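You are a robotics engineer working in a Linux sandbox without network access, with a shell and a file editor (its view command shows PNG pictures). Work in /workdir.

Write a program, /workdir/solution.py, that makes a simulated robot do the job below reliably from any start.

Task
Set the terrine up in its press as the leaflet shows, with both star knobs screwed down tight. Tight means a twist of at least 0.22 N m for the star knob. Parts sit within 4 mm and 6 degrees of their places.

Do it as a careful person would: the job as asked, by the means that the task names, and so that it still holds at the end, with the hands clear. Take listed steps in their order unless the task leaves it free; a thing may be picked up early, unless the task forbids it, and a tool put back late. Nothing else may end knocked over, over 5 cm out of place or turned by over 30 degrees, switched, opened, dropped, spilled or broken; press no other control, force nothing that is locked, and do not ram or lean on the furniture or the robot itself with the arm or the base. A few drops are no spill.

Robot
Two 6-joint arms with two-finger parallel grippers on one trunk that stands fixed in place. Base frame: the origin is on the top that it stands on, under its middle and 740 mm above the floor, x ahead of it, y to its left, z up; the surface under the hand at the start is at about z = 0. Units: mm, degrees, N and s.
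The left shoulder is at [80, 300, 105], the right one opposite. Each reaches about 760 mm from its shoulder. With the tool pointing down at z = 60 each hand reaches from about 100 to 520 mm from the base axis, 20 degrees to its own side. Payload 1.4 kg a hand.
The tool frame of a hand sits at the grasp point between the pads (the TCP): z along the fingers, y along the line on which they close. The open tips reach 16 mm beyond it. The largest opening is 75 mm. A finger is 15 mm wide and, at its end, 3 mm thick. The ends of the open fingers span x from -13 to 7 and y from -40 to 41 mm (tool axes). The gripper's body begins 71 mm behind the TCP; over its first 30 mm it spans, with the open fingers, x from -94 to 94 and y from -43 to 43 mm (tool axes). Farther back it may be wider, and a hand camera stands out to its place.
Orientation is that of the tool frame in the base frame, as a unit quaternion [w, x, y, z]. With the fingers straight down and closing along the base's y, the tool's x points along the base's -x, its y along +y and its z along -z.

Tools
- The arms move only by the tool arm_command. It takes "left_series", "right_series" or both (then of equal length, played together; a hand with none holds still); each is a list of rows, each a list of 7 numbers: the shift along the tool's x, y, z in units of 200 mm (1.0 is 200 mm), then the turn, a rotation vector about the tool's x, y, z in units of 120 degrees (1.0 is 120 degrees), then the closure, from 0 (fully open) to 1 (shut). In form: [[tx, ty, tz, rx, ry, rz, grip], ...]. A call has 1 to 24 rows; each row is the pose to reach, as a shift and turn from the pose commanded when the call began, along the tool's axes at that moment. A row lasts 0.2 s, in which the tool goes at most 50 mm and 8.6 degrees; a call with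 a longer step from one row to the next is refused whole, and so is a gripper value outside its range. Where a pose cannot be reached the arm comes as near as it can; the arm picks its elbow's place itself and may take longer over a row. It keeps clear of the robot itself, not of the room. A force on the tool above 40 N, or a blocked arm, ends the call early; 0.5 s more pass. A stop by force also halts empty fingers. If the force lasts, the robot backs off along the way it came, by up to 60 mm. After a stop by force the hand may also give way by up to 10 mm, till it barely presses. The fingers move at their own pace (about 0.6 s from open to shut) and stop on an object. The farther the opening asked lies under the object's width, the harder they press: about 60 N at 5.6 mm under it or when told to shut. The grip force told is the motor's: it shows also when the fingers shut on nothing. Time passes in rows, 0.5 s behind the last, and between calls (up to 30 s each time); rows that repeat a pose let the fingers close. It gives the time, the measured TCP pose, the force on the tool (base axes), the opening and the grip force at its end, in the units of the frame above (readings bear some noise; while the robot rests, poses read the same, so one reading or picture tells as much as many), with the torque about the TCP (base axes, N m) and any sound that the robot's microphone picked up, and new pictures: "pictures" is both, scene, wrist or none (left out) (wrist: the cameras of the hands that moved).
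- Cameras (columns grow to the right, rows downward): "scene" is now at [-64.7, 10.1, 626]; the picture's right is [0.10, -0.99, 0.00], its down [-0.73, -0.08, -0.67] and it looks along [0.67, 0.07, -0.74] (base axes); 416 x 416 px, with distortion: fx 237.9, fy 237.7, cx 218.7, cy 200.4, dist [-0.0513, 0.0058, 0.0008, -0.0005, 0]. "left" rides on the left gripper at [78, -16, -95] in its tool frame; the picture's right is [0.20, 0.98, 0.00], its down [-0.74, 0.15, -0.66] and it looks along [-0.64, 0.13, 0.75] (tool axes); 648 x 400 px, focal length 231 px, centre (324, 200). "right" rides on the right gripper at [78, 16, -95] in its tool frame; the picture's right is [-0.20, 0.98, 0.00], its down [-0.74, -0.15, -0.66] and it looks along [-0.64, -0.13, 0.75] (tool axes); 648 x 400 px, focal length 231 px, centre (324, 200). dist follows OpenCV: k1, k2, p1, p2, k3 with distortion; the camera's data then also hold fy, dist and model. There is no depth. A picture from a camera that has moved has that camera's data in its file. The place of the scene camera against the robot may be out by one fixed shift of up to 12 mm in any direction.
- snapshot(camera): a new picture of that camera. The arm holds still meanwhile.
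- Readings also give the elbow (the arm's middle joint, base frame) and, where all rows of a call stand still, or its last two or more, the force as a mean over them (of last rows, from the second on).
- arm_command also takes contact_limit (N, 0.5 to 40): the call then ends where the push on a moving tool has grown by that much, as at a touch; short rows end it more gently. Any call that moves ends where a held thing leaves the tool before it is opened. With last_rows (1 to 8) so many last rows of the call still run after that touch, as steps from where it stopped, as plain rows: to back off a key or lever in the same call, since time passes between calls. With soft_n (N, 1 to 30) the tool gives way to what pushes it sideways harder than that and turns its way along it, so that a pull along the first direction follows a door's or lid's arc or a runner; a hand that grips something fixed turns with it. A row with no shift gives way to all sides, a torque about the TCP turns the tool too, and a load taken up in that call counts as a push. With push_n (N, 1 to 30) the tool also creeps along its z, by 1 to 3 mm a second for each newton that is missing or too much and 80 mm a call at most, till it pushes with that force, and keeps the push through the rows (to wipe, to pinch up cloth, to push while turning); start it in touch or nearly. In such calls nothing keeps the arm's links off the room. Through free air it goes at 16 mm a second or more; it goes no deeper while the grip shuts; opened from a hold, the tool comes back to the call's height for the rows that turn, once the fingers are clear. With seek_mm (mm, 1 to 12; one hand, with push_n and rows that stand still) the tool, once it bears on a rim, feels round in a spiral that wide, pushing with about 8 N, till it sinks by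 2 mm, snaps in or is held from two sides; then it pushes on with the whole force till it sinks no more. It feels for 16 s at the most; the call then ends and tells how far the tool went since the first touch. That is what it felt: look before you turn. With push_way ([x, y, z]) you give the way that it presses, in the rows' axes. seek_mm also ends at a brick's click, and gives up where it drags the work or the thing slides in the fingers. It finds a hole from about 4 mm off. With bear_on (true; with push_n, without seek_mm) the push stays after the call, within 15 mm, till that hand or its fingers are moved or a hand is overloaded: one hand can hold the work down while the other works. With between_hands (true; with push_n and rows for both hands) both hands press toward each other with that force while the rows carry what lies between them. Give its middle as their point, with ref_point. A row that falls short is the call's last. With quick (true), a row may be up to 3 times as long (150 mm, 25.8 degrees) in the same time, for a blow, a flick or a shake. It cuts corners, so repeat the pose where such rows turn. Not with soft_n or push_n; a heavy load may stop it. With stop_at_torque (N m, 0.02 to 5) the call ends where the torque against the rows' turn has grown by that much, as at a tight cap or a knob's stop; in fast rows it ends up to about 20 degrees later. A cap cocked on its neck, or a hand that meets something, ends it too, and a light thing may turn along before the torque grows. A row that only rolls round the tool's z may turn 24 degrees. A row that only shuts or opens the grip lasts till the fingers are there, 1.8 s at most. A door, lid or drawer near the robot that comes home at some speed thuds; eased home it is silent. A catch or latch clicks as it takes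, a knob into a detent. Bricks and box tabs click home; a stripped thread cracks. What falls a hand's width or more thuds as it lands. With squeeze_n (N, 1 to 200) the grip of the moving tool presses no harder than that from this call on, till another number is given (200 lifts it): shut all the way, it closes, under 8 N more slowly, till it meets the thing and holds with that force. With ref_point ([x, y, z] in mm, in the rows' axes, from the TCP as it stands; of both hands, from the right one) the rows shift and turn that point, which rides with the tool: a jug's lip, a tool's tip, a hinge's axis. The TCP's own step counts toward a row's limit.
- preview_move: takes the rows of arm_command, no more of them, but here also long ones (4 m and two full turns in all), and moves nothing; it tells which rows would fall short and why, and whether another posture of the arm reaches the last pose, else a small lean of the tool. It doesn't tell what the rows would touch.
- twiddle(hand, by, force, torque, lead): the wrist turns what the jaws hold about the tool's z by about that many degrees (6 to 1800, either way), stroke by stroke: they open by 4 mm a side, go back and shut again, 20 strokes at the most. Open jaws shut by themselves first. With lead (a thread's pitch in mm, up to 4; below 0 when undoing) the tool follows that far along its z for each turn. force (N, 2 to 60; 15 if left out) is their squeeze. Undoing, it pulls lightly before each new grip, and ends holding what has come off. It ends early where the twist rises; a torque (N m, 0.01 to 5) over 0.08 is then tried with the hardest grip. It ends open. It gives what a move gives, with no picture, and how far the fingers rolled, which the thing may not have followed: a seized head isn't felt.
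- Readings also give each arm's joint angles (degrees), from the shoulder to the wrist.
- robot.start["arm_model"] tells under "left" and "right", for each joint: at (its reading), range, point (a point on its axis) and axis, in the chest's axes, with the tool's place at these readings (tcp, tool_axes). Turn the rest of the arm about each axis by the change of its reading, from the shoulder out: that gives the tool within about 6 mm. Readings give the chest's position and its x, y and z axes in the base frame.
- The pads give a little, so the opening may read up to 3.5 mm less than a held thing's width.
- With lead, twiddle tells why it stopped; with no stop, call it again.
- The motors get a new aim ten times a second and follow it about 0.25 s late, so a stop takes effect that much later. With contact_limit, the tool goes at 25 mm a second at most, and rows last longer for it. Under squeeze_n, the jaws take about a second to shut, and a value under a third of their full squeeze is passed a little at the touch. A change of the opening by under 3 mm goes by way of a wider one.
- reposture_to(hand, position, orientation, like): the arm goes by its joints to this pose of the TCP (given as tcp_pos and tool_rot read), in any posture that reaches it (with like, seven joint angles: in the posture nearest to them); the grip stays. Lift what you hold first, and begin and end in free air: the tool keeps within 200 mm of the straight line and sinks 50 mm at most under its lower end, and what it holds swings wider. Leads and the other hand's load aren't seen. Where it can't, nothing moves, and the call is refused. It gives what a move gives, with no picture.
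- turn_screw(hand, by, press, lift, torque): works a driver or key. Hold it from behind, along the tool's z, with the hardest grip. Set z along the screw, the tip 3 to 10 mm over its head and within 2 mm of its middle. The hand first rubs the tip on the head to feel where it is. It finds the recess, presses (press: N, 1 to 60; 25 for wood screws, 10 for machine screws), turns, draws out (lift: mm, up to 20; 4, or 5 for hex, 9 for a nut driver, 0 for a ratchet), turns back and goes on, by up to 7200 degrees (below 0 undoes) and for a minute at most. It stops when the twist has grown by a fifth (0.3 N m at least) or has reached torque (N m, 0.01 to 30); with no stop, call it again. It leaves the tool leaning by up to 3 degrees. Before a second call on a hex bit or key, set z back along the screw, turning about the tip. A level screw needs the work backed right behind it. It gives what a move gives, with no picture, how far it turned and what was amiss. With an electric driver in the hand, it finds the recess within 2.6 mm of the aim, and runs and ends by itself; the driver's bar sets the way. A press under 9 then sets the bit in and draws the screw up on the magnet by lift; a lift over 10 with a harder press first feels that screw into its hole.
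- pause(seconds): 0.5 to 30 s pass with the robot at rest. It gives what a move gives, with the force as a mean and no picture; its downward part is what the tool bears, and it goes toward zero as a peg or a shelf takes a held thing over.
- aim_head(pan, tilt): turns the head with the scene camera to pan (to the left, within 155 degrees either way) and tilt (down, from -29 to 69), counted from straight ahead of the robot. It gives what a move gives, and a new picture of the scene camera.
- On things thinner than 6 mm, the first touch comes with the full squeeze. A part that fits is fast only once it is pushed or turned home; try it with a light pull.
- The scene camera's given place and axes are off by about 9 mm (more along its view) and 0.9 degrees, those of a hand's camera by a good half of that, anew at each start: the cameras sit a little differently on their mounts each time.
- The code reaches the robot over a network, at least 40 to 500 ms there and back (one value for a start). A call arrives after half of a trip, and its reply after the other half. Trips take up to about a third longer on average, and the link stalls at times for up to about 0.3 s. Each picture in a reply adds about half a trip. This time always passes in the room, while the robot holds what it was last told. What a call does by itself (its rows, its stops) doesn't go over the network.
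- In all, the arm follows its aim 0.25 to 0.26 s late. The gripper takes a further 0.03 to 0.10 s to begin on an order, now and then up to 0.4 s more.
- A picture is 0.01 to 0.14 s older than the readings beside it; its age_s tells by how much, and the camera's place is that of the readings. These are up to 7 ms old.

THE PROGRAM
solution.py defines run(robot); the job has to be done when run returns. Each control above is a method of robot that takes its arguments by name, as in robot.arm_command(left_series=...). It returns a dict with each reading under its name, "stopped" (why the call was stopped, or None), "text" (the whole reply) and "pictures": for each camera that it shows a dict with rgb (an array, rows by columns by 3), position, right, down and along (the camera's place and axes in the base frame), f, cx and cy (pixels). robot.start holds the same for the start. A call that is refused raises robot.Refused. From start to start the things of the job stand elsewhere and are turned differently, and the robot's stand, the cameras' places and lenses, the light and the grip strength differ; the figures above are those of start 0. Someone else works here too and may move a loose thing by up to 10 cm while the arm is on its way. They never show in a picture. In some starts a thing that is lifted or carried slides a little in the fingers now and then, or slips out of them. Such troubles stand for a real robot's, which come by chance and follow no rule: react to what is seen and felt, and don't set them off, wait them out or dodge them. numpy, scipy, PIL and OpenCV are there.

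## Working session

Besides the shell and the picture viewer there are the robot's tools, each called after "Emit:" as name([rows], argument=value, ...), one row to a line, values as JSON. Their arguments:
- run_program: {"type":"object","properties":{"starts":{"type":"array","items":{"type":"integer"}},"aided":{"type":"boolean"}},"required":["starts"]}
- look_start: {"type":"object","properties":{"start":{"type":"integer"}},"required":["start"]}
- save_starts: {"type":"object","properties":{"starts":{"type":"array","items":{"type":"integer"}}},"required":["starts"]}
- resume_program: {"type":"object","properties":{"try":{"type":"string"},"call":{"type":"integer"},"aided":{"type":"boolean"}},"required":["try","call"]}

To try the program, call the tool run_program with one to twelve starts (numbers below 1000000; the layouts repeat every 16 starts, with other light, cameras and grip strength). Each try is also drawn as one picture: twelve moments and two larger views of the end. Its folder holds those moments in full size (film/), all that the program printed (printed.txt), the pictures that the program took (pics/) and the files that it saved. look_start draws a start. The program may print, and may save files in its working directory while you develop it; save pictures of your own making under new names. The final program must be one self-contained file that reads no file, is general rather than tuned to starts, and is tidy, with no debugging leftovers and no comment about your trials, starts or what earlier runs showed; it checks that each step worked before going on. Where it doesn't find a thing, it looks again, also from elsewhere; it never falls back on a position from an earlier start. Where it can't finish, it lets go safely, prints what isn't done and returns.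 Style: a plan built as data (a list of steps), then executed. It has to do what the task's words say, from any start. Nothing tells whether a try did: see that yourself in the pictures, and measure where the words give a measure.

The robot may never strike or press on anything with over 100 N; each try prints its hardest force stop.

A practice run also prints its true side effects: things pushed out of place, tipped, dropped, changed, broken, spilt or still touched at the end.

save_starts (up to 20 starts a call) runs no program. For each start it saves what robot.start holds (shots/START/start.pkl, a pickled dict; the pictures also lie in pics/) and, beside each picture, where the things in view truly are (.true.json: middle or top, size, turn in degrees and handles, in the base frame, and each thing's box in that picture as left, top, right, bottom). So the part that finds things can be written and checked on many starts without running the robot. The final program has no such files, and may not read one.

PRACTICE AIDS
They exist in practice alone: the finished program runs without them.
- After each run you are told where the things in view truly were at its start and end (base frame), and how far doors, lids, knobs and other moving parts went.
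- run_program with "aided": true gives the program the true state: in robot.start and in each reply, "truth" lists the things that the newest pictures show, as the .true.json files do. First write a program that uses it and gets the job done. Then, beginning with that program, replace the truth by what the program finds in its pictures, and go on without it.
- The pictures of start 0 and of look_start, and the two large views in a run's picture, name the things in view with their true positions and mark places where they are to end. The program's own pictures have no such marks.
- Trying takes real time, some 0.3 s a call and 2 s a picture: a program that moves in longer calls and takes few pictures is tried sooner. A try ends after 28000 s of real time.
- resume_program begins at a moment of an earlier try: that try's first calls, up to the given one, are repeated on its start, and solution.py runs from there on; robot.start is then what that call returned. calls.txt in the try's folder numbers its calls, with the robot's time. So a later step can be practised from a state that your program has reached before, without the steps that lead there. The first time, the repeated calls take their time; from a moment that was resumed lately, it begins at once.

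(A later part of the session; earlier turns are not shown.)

```bash
cd /workdir; cat src/a_geometry.py src/b_parts.py
```

```text
"""Sets a terrine up in its press: tray, mould, plate, two blocks, bar and two star knobs.

The head camera finds the parts.  The hand cameras measure them against models of their edges, and a
Kalman filter turns these measurements into the places of the parts and the errors of the arms.
Lengths are in mm, angles in degrees, and poses are 4 x 4 matrices in the base frame.
"""
from collections import namedtuple
from contextlib import suppress
from copy import copy, deepcopy
from itertools import product

import cv2
import numpy as np
from scipy import ndimage
from scipy.spatial.transform import Rotation


class Trouble(Exception):
    """An action did not work out; the step may try again."""


# ---------------------------------------------------------------- geometry

X, Y, Z = 0, 1, 2
norm = np.linalg.norm


def frame(rotation, place):
    pose = np.zeros(np.broadcast_shapes(np.shape(rotation)[:-2], np.shape(place)[:-1]) + (4, 4))
    pose[..., :3, :3], pose[..., :3, 3], pose[..., 3, 3] = rotation, place, 1
    return pose


def shift(x=0, y=0, z=0):
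    return frame(np.eye(3), np.stack(np.broadcast_arrays(x, y, z), -1))


def turn(axis, angle):
    pose = np.tile(np.eye(4), np.shape(angle) + (1, 1))
    i, j = (axis + 1) % 3, (axis + 2) % 3
    pose[..., i, i] = pose[..., j, j] = np.cos(np.radians(angle))
    pose[..., j, i] = np.sin(np.radians(angle))
    pose[..., i, j] = -pose[..., j, i]
    return pose


def inv(pose):
    back = np.swapaxes(pose[..., :3, :3], -1, -2)
    return frame(back, -(back @ pose[..., :3, 3:])[..., 0])


def twist(six):
    """The pose that a shift and a rotation vector describe."""
    six = np.asarray(six, float)
    return frame(Rotation.from_rotvec(six[..., 3:], degrees=True).as_matrix(), six[..., :3])


def untwist(pose):
    return np.concatenate([pose[..., :3, 3], Rotation.from_matrix(pose[..., :3, :3]).as_rotvec(degrees=True)], -1)


def put(pose, points):
    return points @ np.swapaxes(pose[..., :3, :3], -1, -2) + pose[..., None, :3, 3]


def scatter(pose, sizes):
    """The covariance, in the axes of a pose, of shifts and turns of these sizes along and about the outer axes."""
    axes = np.kron(np.eye(2), pose[:3, :3].T)
    return (axes * np.square(sizes)) @ axes.T


def yaw_of(pose):
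    return np.degrees(np.arctan2(pose[1, 0], pose[0, 0]))


def tilt_of(pose):
    """How far the z axis of a pose leans from upright."""
    return np.degrees(np.arccos(np.clip(pose[..., 2, 2], -1, 1)))


def upright(pose, height):
    return shift(*pose[:2, 3], height) @ turn(Z, yaw_of(pose))


# ---------------------------------------------------------------- the arms' build

SIDES = {"left": 1, "right": -1}
LOWEST = np.array([-148, -88, 22, -88, 2, -118.0])
HIGHEST = np.array([148, 118, 175, 88, 178, 118.0])
UPPER_ARM, FOREARM, FOREARM_BEND = 264.0, np.hypot(245, 60), np.degrees(np.arctan2(60, 245))
DOWN = turn(Y, 180)
WRIST_TO_TOOL = DOWN @ shift(44, 0, 166.3)
PARKED = np.array([-138, 15, 72, 85, 90, 0.0])
READY = np.array([0, -5, 72, 85, 90, 0.0])
STIFFNESS = np.array([1.4, 1.4, 1.4, 0.17, 0.17, 0.17])  # N m per degree


def shoulder(side):
    return shift(60, 300 * side, 105)


def lens(side):
    """The hand camera's place in the tool frame, by design."""
    axes = [[0.2029 * side, -0.7386, -0.643], [0.9792, 0.1523 * side, 0.1336 * side], [0, -0.6567, 0.7541]]
    return frame(Rotation.from_matrix(axes).as_matrix(), [77.9, -16.1 * side, -95])


def links(side, q):
    """The frames of forearm, wrist and tool at the joint angles q."""
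    upper = shoulder(side) @ turn(Z, -side * q[..., 0]) @ shift(20) @ turn(Y, q[..., 1])
    forearm = upper @ shift(z=UPPER_ARM) @ turn(Y, q[..., 2] - 90)
    wrist = forearm @ shift(245, 0, 60) @ turn(Y, q[..., 3] - 90) @ shift(z=-74)
    return forearm, wrist, wrist @ turn(X, side * (q[..., 4] - 90)) @ turn(Z, side * q[..., 5]) @ WRIST_TO_TOOL


def forward(side, q):
    return links(side, q)[2]


def backward(side, tool):
    """The joint angles for a tool pose; out of reach, they break the joints' limits."""
    wrist = inv(shoulder(side)) @ tool @ inv(WRIST_TO_TOOL)
    swing = np.degrees(np.arctan2(wrist[..., 1, 3], wrist[..., 0, 3]))
    wrist = turn(Z, -swing) @ wrist
    pitch = np.arctan2(wrist[..., 0, 2], wrist[..., 2, 2])
    lean = np.degrees(np.arcsin(np.clip(-wrist[..., 1, 2], -1, 1)))
    roll = np.degrees(np.arctan2(wrist[..., 1, 0], wrist[..., 1, 1]))
    out, up = wrist[..., 0, 3] - 20 + 74 * np.sin(pitch), wrist[..., 2, 3] + 74 * np.cos(pitch)
    span = np.hypot(out, up)
    rise = np.arccos(np.clip((UPPER_ARM ** 2 + span ** 2 - FOREARM ** 2) / (2 * UPPER_ARM * span), -1, 1))
    bend = np.arccos(np.clip((span ** 2 - UPPER_ARM ** 2 - FOREARM ** 2) / (2 * UPPER_ARM * FOREARM), -1, 1))
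    lift, elbow = np.degrees(np.arctan2(out, up) - rise), np.degrees(bend) + FOREARM_BEND
    return np.stack([-side * swing, lift, elbow, np.degrees(pitch) + 180 - lift - elbow,
                     90 + side * lean, side * roll], -1)


def outreach(q):
    """How far the wrist is from the arm's upright axis."""
    out = 20 + UPPER_ARM * np.sin(np.radians(q[..., 1])) - 74 * np.sin(np.radians(q[..., 1:4].sum(-1) - 180))
    return out + FOREARM * np.sin(np.radians(q[..., 1] + q[..., 2] - FOREARM_BEND))


def leeway(q):
    """Degrees left to the nearest limit; a wrist close to the arm's own axis counts as one."""
    return np.minimum(np.minimum(q - LOWEST, HIGHEST - q).min(-1), (outreach(q) - 70) / 5)


def deadband(q):
    """How far friction keeps each joint behind its aim; the shoulder's grows with its burden."""
    return np.array([0.22, 0.1 + 0.0017 * outreach(q), 0.55, 0.5, 0.48, 0.4])


# Outlines of the left hand's shut fingers as its camera sees them; the right hand is their mirror image.
FINGER_OUTLINES = (
    (-1, [(-61.44, -3.62, -49.2), (-16.78, -0.47, 0.65), (-2.16, -0.04, 13.51), (6.47, -0.35, 15.39),
          (6.66, -2.75, 15.73), (7.05, -7.51, -12.07), (6.92, -25.25, -54.24), (6.75, -25.31, -62.06),
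          (-41.59, -24.98, -62.1)]),
    (1, [(5.3, 24.22, -68.56), (6.12, 23.55, -49.12), (6.78, 7.37, -11.61), (6.94, 2.64, 15.53),
         (5.63, 0.37, 16.02), (-6.98, -0.14, 12.63), (-50.03, 2.18, -36.74), (7.97, -35.47, -64.38),
         (-13.44, -35.88, -65.01)]))
FINGER_TIP = np.array([[7, 0, 16], [-2, 0, 15], [-8, 0, 11.5], [-17, 0, 0.5]])
FINGER_BALLS = np.array([
    (5, 1.5, 14, 2), (-1, 1.5, 13, 2), (-7, 2, 9, 2), (4, 2.5, 5, 3), (-5, 2.5, 1, 3), (-14, 2.5, -1, 3),
    (2, 4, -10, 5), (-11, 4, -11, 5), (-23, 4, -13, 5), (0, 7, -26, 8), (-17, 7, -27, 8), (-34, 6, -28, 7),
    (-3, 12, -46, 13), (-26, 12, -47, 13), (-50, 10, -49, 11), (-70, 10, -57, 11), (-86, 10, -64, 10)])
HAND_BALLS = np.array([(x, y, -83, 17) for x in (-82, -57, -32, -8) for y in (-31, 0, 31)]
                      + [(-44, 0, z, 33) for z in (-112, -140, -170)]
                      + [(90, -18, -111, 24), (58, -12, -116, 16), (30, -6, -121, 16), (2, 0, -126, 16)])
WRIST_BALLS = np.array([(0, 0, 0, 40), (0, 0, 74, 42), (68, 0, 0, 40), (40, 0, 50, 35)])
FOREARM_BALLS = np.array([(x, 0, 60, 38) for x in (50, 100, 150, 200)] + [(0, 0, 0, 50)])
BALL = np.array([way / norm(way) for way in product((-1, 0, 1), repeat=3) if any(way)])
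FINE = 4.0  # balls round what is placed finely, the fingers and their load, count as so much smaller


def hand_balls(side, opening):
    fingers = [(FINGER_BALLS + (0, opening / 2, 0, -FINE)) * (1, s, 1, 1) for s in (-1, 1)]
    return np.vstack(fingers + [HAND_BALLS * (1, side, 1, 1)])


# ---------------------------------------------------------------- models of the parts

LIGHT, DARK, BLUE, ORANGE, METAL, COOL = range(6)  # what an edge has on its inner side
ALWAYS, FAR, NEAR = 0, -1, 1  # the side of a part on which an edge shows


def outline(a, b, r, x=0.0, step=2.5):
    """Points round a rounded rectangle of half sizes a, b, counter-clockwise and evenly spaced."""
    angles = np.radians(np.linspace(0, 90, 12) + np.arange(0, 360, 90)[:, None])
    centres = np.array([(1, 1), (-1, 1), (-1, -1), (1, -1)]) * (a - r, b - r) + (x, 0)
    loop = (centres[:, None] + r * np.stack([np.cos(angles), np.sin(angles)], -1)).reshape(-1, 2)
    loop = np.vstack([loop, loop[:1]])
    way = np.r_[0, np.cumsum(norm(np.diff(loop, axis=0), axis=1))]
    marks = np.linspace(0, way[-1], max(16, int(way[-1] / step)), endpoint=False)
    return np.stack([np.interp(marks, way, loop[:, 0]), np.interp(marks, way, loop[:, 1])], -1)


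def circle(r, x=0.0):
    return outline(r, r, r, x, 2.0)


def rod(a, b, r, low, high, contrast, x=0.0, y=0.0):
    return outline(a, b, r, x, 0.5) + (0, y), low, high, contrast


def prism(a, b, r, low, high, x=0.0, y=0.0):
    """An upright prism on a rounded rectangle."""
    return x, y, a, b, r, low, high


def walls(a, b, thick, high):
    return ([prism(a, thick / 2, 1, 0, high, y=s * (b - thick / 2)) for s in (-1, 1)]
            + [prism(thick / 2, b, 1, 0, high, x=s * (a - thick / 2)) for s in (-1, 1)])


class Shape:
    """The solid prisms of a part and the edges that a camera sees of it.

    loops: (points, height, contrast, side), where reversed points bound a hole.
    rods: upright prisms that show their two flanks.
    """

    def __init__(self, prisms, loops, rods=()):
        self.prisms, self.rods = np.array(prisms, float), rods
        self.height = self.prisms[:, 6].max()
        self.half = (abs(self.prisms[:, :2]) + self.prisms[:, 2:4]).max(0)
        loops_in_space = [np.c_[xy, np.full(len(xy), z)] for xy, z, _, _ in loops]
        self.points = np.vstack(loops_in_space)
        self.runs = np.vstack([(np.roll(loop, -1, 0) - np.roll(loop, 1, 0)) / 2 for loop in loops_in_space])
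        self.contrasts, self.sides = (np.concatenate([np.full(len(loop[0]), loop[k]) for loop in loops])
                                      for k in (2, 3))
        self.corners = np.array([(x + i * a * k, y + j * b * k, z) for x, y, a, b, r, *heights in prisms
                                 for k in [1 - 0.3 * r / max(a, b)]
                                 for i in (-1, 1) for j in (-1, 1) for z in heights])

    def edges(self, eye):
        """Points on the edges seen from the eye, the stretch that each stands for, and their contrasts."""
        facing = np.sign((np.cross(self.runs, (0, 0, 1)) * (eye - self.points)).sum(1))
        shown = (self.sides == ALWAYS) | (self.sides == facing)
        found = [(self.points[shown], self.runs[shown], self.contrasts[shown])]
        for ring, low, high, contrast in self.rods:
            count = int((high - low) / 2.5)
            heights = low + (high - low) * (np.arange(count) + 0.5) / count
            sight = (ring - eye[:2]) @ (1, 1j)
            bearings = np.angle(sight / sight.mean())
            for s in ENDS if np.ptp(bearings) < 3 else ():
                found.append((np.c_[np.tile(ring[(s * bearings).argmin()], (count, 1)), heights],
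                              np.tile((0, 0, s * (high - low) / count), (count, 1)), np.full(count, contrast)))
        points, runs, contrasts = map(np.concatenate, zip(*found))
        outline_only = np.isin(contrasts, (DARK, BLUE))[:, None]
        shown = ~self.hides(eye, points + (points - eye) * outline_only, -0.7 - 0.09 * self.prisms[:, 4:5])
        return points[shown], runs[shown], contrasts[shown]

    def hides(self, eye, points, grow=0.8):
        """Which points lie behind the part, when it is grown by so much."""
        x, y, a, b, r, low, high = self.prisms.T
        root = np.sqrt(0.5)
        axes = np.array([(1, 0, 0), (0, 1, 0), (root, root, 0), (root, -root, 0), (0, 0, 1)])
        slant = (a + b - 2 * r) * root + r
        half = np.c_[a, b, slant, slant, (high - low) / 2] + grow
        middle = (np.c_[x, y, (low + high) / 2] - eye) @ axes.T
        pace = 1 / ((points - eye) @ axes.T + 1e-9)[:, None]
        enter, leave = middle * pace - half * abs(pace), middle * pace + half * abs(pace)
        return (np.maximum(enter.max(-1), 0) < np.minimum(leave.min(-1), 1)).any(1)

    def distance(self, points):
        x, y, a, b, r, low, high = self.prisms.T
        u, v = abs(points[..., :1] - x) - (a - r), abs(points[..., 1:2] - y) - (b - r)
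        flat = np.hypot(np.maximum(u, 0), np.maximum(v, 0)) + np.minimum(np.maximum(u, v), 0) - r
        tall = abs(points[..., 2:] - (low + high) / 2) - (high - low) / 2
        return (np.hypot(np.maximum(flat, 0), np.maximum(tall, 0)) + np.minimum(np.maximum(flat, tall), 0)).min(-1)

    def balls(self):
        """Balls that fill the underside of the part, for when it is carried."""
        r = min(7, self.height / 2)
        spots = [np.linspace(r - half, half - r, 1 + int(np.ceil((half - r) / 10))) for half in self.half]
        return np.array([(x, y, r, r) for x in spots[0] for y in spots[1]])


STUD_X, STUD_TOP, RING_X = 118.1, 133.7, 48.0
ENDS = (-1, 1)
STAR = np.array([(18.9 + 2.37 * np.cos(5 * a)) * np.array([np.cos(a), np.sin(a)])
                 for a in np.radians(np.arange(0, 360, 6))])
LOBES = 14.7 * np.array([(np.cos(a), np.sin(a)) for a in np.radians(np.arange(0, 360, 72))])
CARD, CARD_SLOPE = outline(215, 76.5, 1, step=6), np.sqrt(3)  # a leaflet leans back on its struts

SHAPES = {
    "press": Shape(
        [prism(135, 58, 1, 0, 10)]
        + [prism(r, r, r, low, high, s * STUD_X) for s in ENDS for r, low, high in ((7, 10, 110), (4, 110, STUD_TOP))],
        [(outline(135, 57.75, 1), 10, METAL, ALWAYS)]
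        + [(circle(r, s * STUD_X), z, METAL, FAR) for s in ENDS for r, z in ((7, 110.2), (3.8, STUD_TOP))],
        [rod(r, r, r, low, high, METAL, s * STUD_X)
         for s in ENDS for r, low, high in ((7, 10, 110), (3.8, 110, STUD_TOP))]),
    "tray": Shape(
        [prism(95, 42.5, 8, 0, 3)] + walls(92, 42.5, 2.5, 20)[:2] + walls(95, 39.5, 2.5, 20)[2:],
        [(outline(95, 42.4, 8), 20, LIGHT, ALWAYS), (outline(92.3, 40, 5.8)[::-1], 20.3, LIGHT, ALWAYS)]),
    "mould": Shape(
        [prism(80, 27.7, 5, 0, 45)] + walls(78.5, 27.7, 3.5, 60)[:2] + walls(80, 26, 3.5, 60)[2:],
        [(outline(80, 27.65, 4.9), 60, ORANGE, FAR), (outline(76.95, 24.05, 2)[::-1], 59.3, ORANGE, FAR),
         (outline(79.3, 27, 4.9), 0, ORANGE, NEAR)]),
    "plate": Shape(
        [prism(75.5, 23.5, 2, 0, 9), prism(18, 7, 1.5, 9, 36)]
        + [prism(17.4, 17.4, 17.4, 9, 17.2, s * RING_X) for s in ENDS],
        [(outline(75.2, 23.3, 2), 9, LIGHT, NEAR), (outline(75.2, 23.3, 2), 9, METAL, FAR),
         (outline(75.1, 23.1, 2), 2.6, METAL, NEAR), (outline(17.5, 6.65, 1.5), 35.9, METAL, FAR)]
        + [(ring, 17.3, LIGHT, side) for s in ENDS for ring, side in (
            (circle(17.35, s * RING_X), ALWAYS), (circle(14.5, s * RING_X)[::-1], FAR),
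            (circle(15, s * RING_X)[::-1], NEAR))],
        [rod(75.2, 23.3, 2, 3, 9, METAL), rod(17.5, 6.65, 1.5, 9, 35, METAL)]),
    "block": Shape(
        [prism(12.2, 12.2, 12.2, 0, 40)],
        [(circle(11.7), 39.9, BLUE, FAR), (circle(12.17), 0.6, BLUE, NEAR)], [rod(12.15, 12.15, 12.15, 2, 36, BLUE)]),
    "bar": Shape(
        [prism(133, 14, 5, 0, 12)],
        [(outline(133, 14, 5), 11.9, METAL, ALWAYS)]
        + [(circle(4.25, s * STUD_X)[::-1], 11.7, METAL, ALWAYS) for s in ENDS]),
    "knob": Shape(
        [prism(16, 16, 16, 11, 23.7), prism(11.1, 11.1, 11.1, 0, 11)]
        + [prism(6.5, 6.5, 6.5, 11, 23.7, x, y) for x, y in LOBES],
        [(STAR, 23.7, DARK, FAR), (STAR, 11, DARK, NEAR), (circle(11.1), -0.3, DARK, NEAR),
         (circle(5.25)[::-1], 23.7, LIGHT, ALWAYS)],
        [rod(11.1, 11.1, 11.1, 0, 11, DARK)] + [rod(6.5, 6.5, 6.5, 11, 23.7, DARK, x, y) for x, y in LOBES]),
    "leaflet": Shape(
        [prism(215, (190 - y) / 2, 1, 0, y * CARD_SLOPE, y=(190 + y) / 2 - 20) for y in np.linspace(13, 153, 12)],
        [(CARD + (0, 56.5), (CARD[:, 1] + 76.5) * CARD_SLOPE, LIGHT, ALWAYS)]),
}


class Fingers:
    """The silhouette of a hand's fingers, to be fitted like a Shape."""

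    def __init__(self, side, width):
        points, runs = [], []
        for finger, corners in FINGER_OUTLINES:
            corners = (np.array(corners) + (0, finger * width / 2, 0)) * (1, side, 1)
            for start, end in zip(corners, corners[1:]):
                shares = np.linspace(0.15, 0.85, 2 + int(norm(end - start) / 3))[:, None]
                points.append(start + (end - start) * shares)
                runs.append(np.tile(side * (end - start) / len(shares), (len(shares), 1)))
        self.points, self.runs = np.vstack(points), np.vstack(runs)

    def edges(self, eye):
        return self.points, self.runs, np.full(len(self.points), DARK)


def in_sight(eye, points, solids):
    """Which points none of the solids, each a shape and its pose, hides from the eye."""
    shown = np.ones(len(points), bool)
    for shape, pose in solids:
        shown[shown] = ~shape.hides(put(inv(pose), eye[None])[0], put(inv(pose), points[shown]))
    return shown


class Stack:
    """Solids that rest on each other, to be fitted like one Shape."""

    def __init__(self, solids):
        self.solids = solids

    def edges(self, eye):
        found = []
        for i, (shape, pose) in enumerate(self.solids):
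            points, runs, contrasts = shape.edges(put(inv(pose), eye[None])[0])
            points, runs = put(pose, points), runs @ pose[:3, :3].T
            shown = in_sight(eye, points, self.solids[:i] + self.solids[i + 1:])
            found.append((points[shown], runs[shown], contrasts[shown]))
        return map(np.concatenate, zip(*found))
```

```bash
cd /workdir; cat src/c_vision.py src/d_belief.py
```

```text
# ---------------------------------------------------------------- pictures

RANDOM = np.random.default_rng(0)
# How each contrast mixes red, green and blue, in pictures scaled so that the table's wood is (1, 1, 1).
MIXES = np.array([(0, 0, 0.7), (-0.55, -0.45, 0), (-0.72, -0.3, 0.33), (1.6, -1.6, 0), (0.33, 0.33, 0.33),
                  (-0.5, 0, 0.5)], np.float32)
FAINT = 0.035  # the slope per pixel at which an edge counts half
SWELL = 0.5  # pixels by which a picture may show things too large or small
Fit = namedtuple("Fit", "offset information support length")


def wood_colour(rgb):
    """The commonest warm colour of a picture."""
    image = cv2.GaussianBlur(rgb.astype(np.float32), (0, 0), 1) + 4
    red, yellow = np.log(image[..., 0] / image[..., 1]), np.log(image[..., 1] / image[..., 2])
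    warm = (red + yellow > 0.33) & (red + yellow < 1.2) & (image[..., 0] > 70) & (red > 0) & (yellow > 0)
    counts, marks, _ = np.histogram2d(red[warm], yellow[warm], 60, [[0, 0.9], [0, 0.9]])
    i, j = np.unravel_index(cv2.GaussianBlur(counts, (0, 0), 1.5).argmax(), counts.shape)
    return np.median(image[warm & (abs(red - marks[i]) < 0.07) & (abs(yellow - marks[j]) < 0.12)], 0)


def ramp(value, none, full):
    return np.clip((value - none) / (full - none), 0, 1)


def likeness(colours, tint):
    """How far colours, taken against the wood, are grey or white (LIGHT), DARK, BLUE or ORANGE."""
    red, green, blue = np.moveaxis(np.log(colours + 0.03), -1, 0)
    cool, bright = blue - red, colours.mean(-1)
    if tint == LIGHT:
        grey = ramp(cool, 0.1, 0.26) * ramp(cool, 0.85, 0.6) * ramp(2 * green - red - blue, 0.4, 0.2)
        return grey * ramp(bright, 0.3, 0.5)
    if tint == DARK:
        return ramp(bright, 0.55, 0.3) * ramp(cool, 1.2, 0.7)
    if tint == BLUE:
        return ramp(cool, 0.5, 0.85) * ramp(blue - green, 0.15, 0.35)
    return ramp(red - green, 0.08, 0.22)


def pick(image, pixels):
    pixels = pixels.astype(np.float32)
    return cv2.remap(image, pixels[..., 0], pixels[..., 1], cv2.INTER_LINEAR, borderMode=cv2.BORDER_REPLICATE)


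class Picture:
    """One camera picture, with its colours taken against the table's wood."""

    def __init__(self, data, wood):
        self.data, self.size = data, np.array(data["rgb"].shape[1::-1])
        axes = np.array([data["right"], data["down"], data["along"]], float).T
        self.pose = frame(Rotation.from_matrix(axes).as_matrix(), data["position"])
        self.image = cv2.GaussianBlur((data["rgb"] / wood).astype(np.float32), (0, 0), 0.6)
        self.covered = np.zeros(self.image.shape[:2], np.uint8)
        self.fields, self.joints = {}, None

    def project(self, points):
        """Pixels of points given in the camera's frame."""
        data, depth = self.data, np.maximum(points[..., 2], 5)
        x, y = np.clip(points[..., 0] / depth, -2, 2), np.clip(points[..., 1] / depth, -2, 2)
        if data.get("dist") is not None:
            k1, k2, p1, p2, k3 = data["dist"][:5]
            r = x * x + y * y
            swell = 1 + r * (k1 + r * (k2 + r * k3))
            x, y = (x * swell + 2 * p1 * x * y + p2 * (r + 2 * x * x),
                    y * swell + 2 * p2 * x * y + p1 * (r + 2 * y * y))
        return np.stack([data["f"] * x + data["cx"], data.get("fy", data["f"]) * y + data["cy"]], -1) - 0.5

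    def index(self, pixels):
        pixels = np.clip(pixels + 0.5, 0, self.size - 1).astype(int)
        return pixels[..., 1], pixels[..., 0]

    def shows(self, pixels):
        return ((pixels > 2) & (pixels < self.size - 3)).all(-1) & (self.covered[self.index(pixels)] == 0)

    def cover(self, points, margin):
        """Takes the hull of some points out of the picture."""
        hull = cv2.convexHull(self.project(points).round().astype(np.int32))
        cv2.fillConvexPoly(self.covered, hull, 1)
        cv2.polylines(self.covered, [hull], True, 1, 2 * margin)

    def field(self, contrast, blur):
        """Blurred directions of one contrast's edges, as complex numbers; for metal the angle is doubled."""
        if (contrast, blur) not in self.fields:
            level = cv2.GaussianBlur(self.image.mean(2), (0, 0), 2) + 0.2
            slopes = []
            for mix in MIXES[[METAL, COOL] if contrast == METAL else [contrast]]:
                mixed = self.image @ mix
                slopes.append((cv2.Sobel(mixed, -1, 1, 0) + 1j * cv2.Sobel(mixed, -1, 0, 1)) / (-8 * level))
            power = sum(abs(slope) ** 2 for slope in slopes)
            field = sum(slope ** 2 for slope in slopes) if contrast == METAL else slopes[0] * np.sqrt(power)
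            field = field / (power + (1.5 * FAINT) ** 2) * (self.covered == 0)
            self.fields[contrast, blur] = (cv2.GaussianBlur(field.real, (0, 0), blur)
                                           + 1j * cv2.GaussianBlur(field.imag, (0, 0), blur))
        return self.fields[contrast, blur]

    def edges_near(self, pixels, outward, contrasts, reach):
        """For each model point: how far out the likeliest edge lies, and how clear it is."""
        steps = np.arange(-reach - 1, reach + 1.1, 0.5)
        line = pixels[:, None] + outward[:, None] * steps[:, None]
        along = (outward[:, ::-1] * (1, -1))[:, None]
        colours = sum(pick(self.image, line + k * along) for k in (-1, 0, 1)) / 3
        drop = (colours[:, :-2] - colours[:, 2:]) / (colours.mean((1, 2), keepdims=True) + 0.2)
        slope = np.where((contrasts == METAL)[:, None], np.hypot(drop @ MIXES[METAL], drop @ MIXES[COOL]),
                         np.maximum((drop * MIXES[contrasts][:, None]).sum(2), 0))
        before, here, after = slope[:, :-2], slope[:, 1:-1], slope[:, 2:]
        places = steps[2:-2] + np.clip((before - after) / np.minimum(before - 2 * here + after, -1e-9) / 4, -0.3, 0.3)
        clear = (here >= before) * (here > after) * here ** 2 / (here ** 2 + FAINT ** 2)
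        clear = clear * np.minimum(here / 0.15, 1) ** 0.3 * np.exp(-(places / (0.4 * reach)) ** 2 / 2)
        inside = colours[contrasts == BLUE][:, np.maximum(np.arange(len(steps) - 4) - 4, 0)]
        clear[contrasts == BLUE] *= ramp(inside[..., 2] / (inside[..., 0] + 0.01), 1.3, 1.7)
        best = np.arange(len(pixels)), clear.argmax(1)
        return places[best], clear[best]


class Sighting:
    """Fits a shape to one picture.  seen is its expected pose before the camera and spread the covariance
    of that pose in its own axes; others lists the (shape, pose before the camera) that may hide it."""

    def __init__(self, picture, shape, seen, spread, others=()):
        self.picture, self.shape, self.seen, self.spread, self.others = picture, shape, seen, spread, others

    def visible(self, offset):
        """The edge points in view: their places, pixels, outward normals, lengths in pixels and contrasts."""
        pose = self.seen @ twist(offset)
        points, runs, contrasts = self.shape.edges(inv(pose)[:3, 3])
        before = put(pose, points)
        pixels = self.picture.project(before)
        keep = (before[:, 2] > 30) & self.picture.shows(pixels)
        keep[keep] = in_sight(np.zeros(3), before[keep], self.others)
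        points, pixels = points[keep], pixels[keep]
        along = self.picture.project(put(pose, points + runs[keep] / 10)) - pixels
        lengths = norm(along, axis=1) + 1e-9
        return points, pixels, along[:, ::-1] * (-1, 1) / lengths[:, None], lengths * 10, contrasts[keep]

    def guesses(self):
        """Offsets to start from: where the pose is uncertain, the best of many random ones."""
        points, pixels, outward, lengths, contrasts = self.visible(np.zeros(6))
        if len(points) < 8:
            return [], 0
        few = slice(None, None, 1 + len(points) // 120)
        points, pixels, normals, contrasts = points[few], pixels[few], outward[few] @ (1, 1j), contrasts[few]
        root = np.linalg.cholesky(self.spread)

        def project(offsets):
            return self.picture.project(put(self.seen @ twist(offsets), points))

        stray = np.sqrt(((project(root.T) - pixels) ** 2).sum(0).mean())
        best, scale = np.zeros((1, 6)), 1.3
        while stray * scale > 1.2:
            blur = float(np.clip(round(stray * scale / 4), 1, 5))
            count = int(np.clip(400 * stray * scale, 1000, 6000))
            draws = best[RANDOM.integers(len(best), size=count)] + RANDOM.normal(size=(count, 6)) * scale
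            rows, columns = self.picture.index(project(draws @ root.T))
            score = np.zeros(count)
            for contrast in set(contrasts):
                some = contrasts == contrast
                wanted = np.conj(normals[some] ** (2 if contrast == METAL else 1))
                found = self.picture.field(contrast, blur)[rows[:, some], columns[:, some]]
                score += np.maximum((found * wanted).real, 0) @ lengths[few][some]
            score *= np.exp(-0.006 * (draws ** 2).sum(1))
            best, scale = draws[np.argsort(-score)[:25]], scale / 3.5
        starts = []
        for offset in np.r_[best @ root.T]:
            if len(starts) < 3 and all(abs(project(offset) - project(start)).max() > 2 for start in starts):
                starts.append(offset)
        return starts + [np.zeros(6)] * bool(1 < stray < 6), stray

    def refine(self, offset):
        """Moves the shape onto the edges nearby, which may all seem a little swollen or shrunk.

        The support is the share of its edges that are found; ends and sides count alike, however long they are.
        """
        prior, state = np.diag(np.full(7, 1 / SWELL ** 2)), np.r_[offset, 0]
        prior[:6, :6] = np.linalg.inv(self.spread)
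        for reach in (5, 4, 3, 2.5, 2, 2):
            points, pixels, outward, lengths, contrasts = self.visible(state[:6])
            if len(points) < 8:
                return None
            misses, clear = self.picture.edges_near(pixels + outward * state[6], outward, contrasts, reach)
            nudged = self.picture.project(put(self.seen @ twist(state[:6] + np.eye(6) * 0.01), points))
            slopes = np.vstack([((nudged - pixels) * outward).sum(2) / 0.01, np.ones(len(points))])
            weighted = slopes * (clear * lengths / 4)
            known = weighted @ slopes.T
            state = state + np.linalg.solve(known + prior, weighted @ misses - prior @ state)
        information = known[:6, :6] - np.outer(known[6, :6], known[6, :6]) / (known + prior)[6, 6]
        shares = lengths * slopes[:2] ** 2 / ((slopes[:2] ** 2).sum(0) + 1e-9) + 10 * lengths / lengths.sum()
        return Fit(state[:6], information, np.mean(shares @ clear / shares.sum(1)), lengths.sum())

    def fit(self):
        fits = [fit for fit in map(self.refine, self.guesses()[0]) if fit]
        prior = np.linalg.inv(self.spread)
        return max(fits, key=lambda fit: fit.support - 0.004 * fit.offset @ prior @ fit.offset, default=None)


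# ---------------------------------------------------------------- what the robot believes

NO_CHANGE = np.zeros(144)  # room for the whole state of the filter
FIT_ERROR = np.array([0.2, 0.2, 0.25, 0.15, 0.15, 0.08])
STACK_ERROR = 4 * FIT_ERROR
ON_TABLE = np.array([1, 1, 0.02, 0.02, 0.02, 0.6])
LEAST_SUPPORT, NO_SUPPORT = 0.4, 0.27  # the shares of its edges that show a thing to be there, or not


class Thing:
    """A part.  Its pose is in the frame of its carrier: a hand, the press or, with none, the base."""

    def __init__(self, belief, kind):
        self.kind, self.shape, self.part = kind, SHAPES.get(kind), PARTS.get(kind)
        self.pose, self.carrier, self.found, self.support, self.riders = np.eye(4), None, False, 0, []
        self.slot = belief.enlist(self, np.ones(6))

    @property
    def held(self):
        return isinstance(self.carrier, Arm)

    @property
    def known(self):
        return self.found and (not isinstance(self.carrier, Thing) or self.carrier.known)

    def correct(self, change):
        self.pose = self.pose @ twist(change)

    def forget(self):
        """Keeps only where it was last believed to be."""
        self.pose, self.carrier, self.found = self.place(), None, False

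    def place(self, change=NO_CHANGE):
        pose = self.pose @ twist(change[..., self.slot])
        return self.carrier.place(change) @ pose if self.carrier else pose

    def scatter(self, sizes):
        """The covariance, in its own axes, of shifts and turns along and about its carrier's axes."""
        if not self.held:
            return scatter(self.pose, sizes)
        axes = untwist(inv(self.pose) @ twist(np.eye(6) * 0.01) @ self.pose).T * 100
        return (axes * np.square(sizes)) @ axes.T


class Forecast:
    """What is expected of a pose that is a function of the filter's state, and how surely."""

    def __init__(self, belief, function, error=FIT_ERROR):
        self.belief, self.function, self.pose, self.error = belief, function, function(NO_CHANGE), error
        self.slopes = untwist(inv(self.pose) @ function(np.eye(len(belief.covariance)) * 0.01)).T * 100

    def spread(self):
        return self.slopes @ self.belief.covariance @ self.slopes.T + np.diag(self.error ** 2)

    def learn(self, offset, information):
        """Takes in a measurement, given by the offset that is likeliest with it and by its information."""
        cross, spread = self.belief.covariance @ self.slopes.T, self.spread()
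        gain, change = cross @ np.linalg.inv(spread), np.zeros(len(cross))
        for _ in range(3):
            change += gain @ (offset - untwist(inv(self.pose) @ self.function(change)))
        drop = cross @ information @ np.linalg.solve(np.eye(6) + spread @ information, cross.T)
        self.belief.covariance -= (drop + drop.T) / 2
        for member in self.belief.members:
            member.correct(change[member.slot])


class Belief:
    """A Kalman filter over the errors of the cameras and arms and the poses of the things."""

    def __init__(self):
        self.members, self.covariance = [], np.zeros((0, 0))

    def enlist(self, member, sizes):
        first = len(self.covariance)
        self.members.append(member)
        self.covariance = np.pad(self.covariance, (0, len(sizes)))
        self.covariance[first:, first:] = np.diag(sizes ** 2)
        return np.arange(first, len(self.covariance))

    def backup(self):
        return deepcopy((self.covariance, [{name: value for name, value in vars(member).items()
                                            if name in ("errors", "pose")} for member in self.members]))

    def restore(self, backup):
        self.covariance, estimates = deepcopy(backup)
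        for member, estimate in zip(self.members, estimates):
            vars(member).update(estimate)

    def fade(self, slot, keep, sizes):
        self.covariance[slot] *= keep
        self.covariance[:, slot] *= keep
        self.covariance[slot, slot] += (1 - keep ** 2) * np.square(sizes)

    def doubt(self, thing, sizes):
        """Allows that a thing has moved on its carrier."""
        self.covariance[np.ix_(thing.slot, thing.slot)] += thing.scatter(sizes)

    def assume(self, thing, pose, sizes, carrier=None):
        thing.pose, thing.carrier, thing.found = pose, carrier, True
        self.fade(thing.slot, 0, 0.01)
        self.doubt(thing, sizes)

    def hand_over(self, thing, carrier, sizes):
        """Gives a thing, where it is, to another carrier."""
        forecast = Forecast(self, lambda change: inv(carrier.place(change)) @ thing.place(change)
                            if carrier else thing.place(change))
        self.covariance[thing.slot] = forecast.slopes @ self.covariance
        self.covariance[:, thing.slot] = self.covariance @ forecast.slopes.T
        thing.pose, thing.carrier = forecast.pose, carrier
        self.doubt(thing, sizes)

    def constrain(self, thing, pose, sizes):
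        """Learns that a thing has a pose on its carrier, give or take the sizes."""
        forecast = Forecast(self, lambda change: thing.pose @ twist(change[..., thing.slot]))
        spread, slack = forecast.spread(), thing.scatter(sizes)
        forecast.learn(spread @ np.linalg.solve(spread + slack, untwist(inv(thing.pose) @ pose)), np.linalg.inv(slack))

    def observe(self, eye, picture, thing, others=(), drifts=(), least=LEAST_SUPPORT):
        """Measures a thing in a picture; it may have drifted in one of the given ways.

        Tells whether it is there, or None if the picture leaves that open.  A thing with riders is first
        fitted together with them, lest their edges be taken for its own.
        """
        def measure(shape, hiding, drifts, error):
            forecast = Forecast(self, lambda change: inv(eye.camera(picture, change)) @ thing.place(change), error)
            hiding = [(other.shape, forecast.pose @ inv(thing.place()) @ other.place()) for other in hiding]

            def fit_after(drift):
                return Sighting(picture, shape, forecast.pose, forecast.spread() + thing.scatter(drift), hiding).fit()

            drift = np.zeros(6)
            fit = fit_after(drift)
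            if not fit or fit.length < 20:
                return NO_SUPPORT
            for sizes in drifts:
                moved = fit.support < 0.85 and fit_after(sizes)
                if moved and moved.length > 0.7 * fit.length and moved.support > max(fit.support, 0.45) + 0.1:
                    fit, drift = moved, sizes
            if fit.support > least:
                self.doubt(thing, drift)
                forecast.learn(fit.offset, fit.information)
            return fit.support

        if thing.riders:
            stack = Stack([(thing.shape, np.eye(4))] + [(rider.shape, rider.pose) for rider in thing.riders])
            rest = [other for other in others if other not in thing.riders]
            thing.support = measure(stack, rest, drifts, STACK_ERROR)
            if thing.support > least:
                measure(thing.shape, others, (), FIT_ERROR)
        else:
            thing.support = measure(thing.shape, others, drifts, FIT_ERROR)
        return True if thing.support > least else False if thing.support < NO_SUPPORT else None
```

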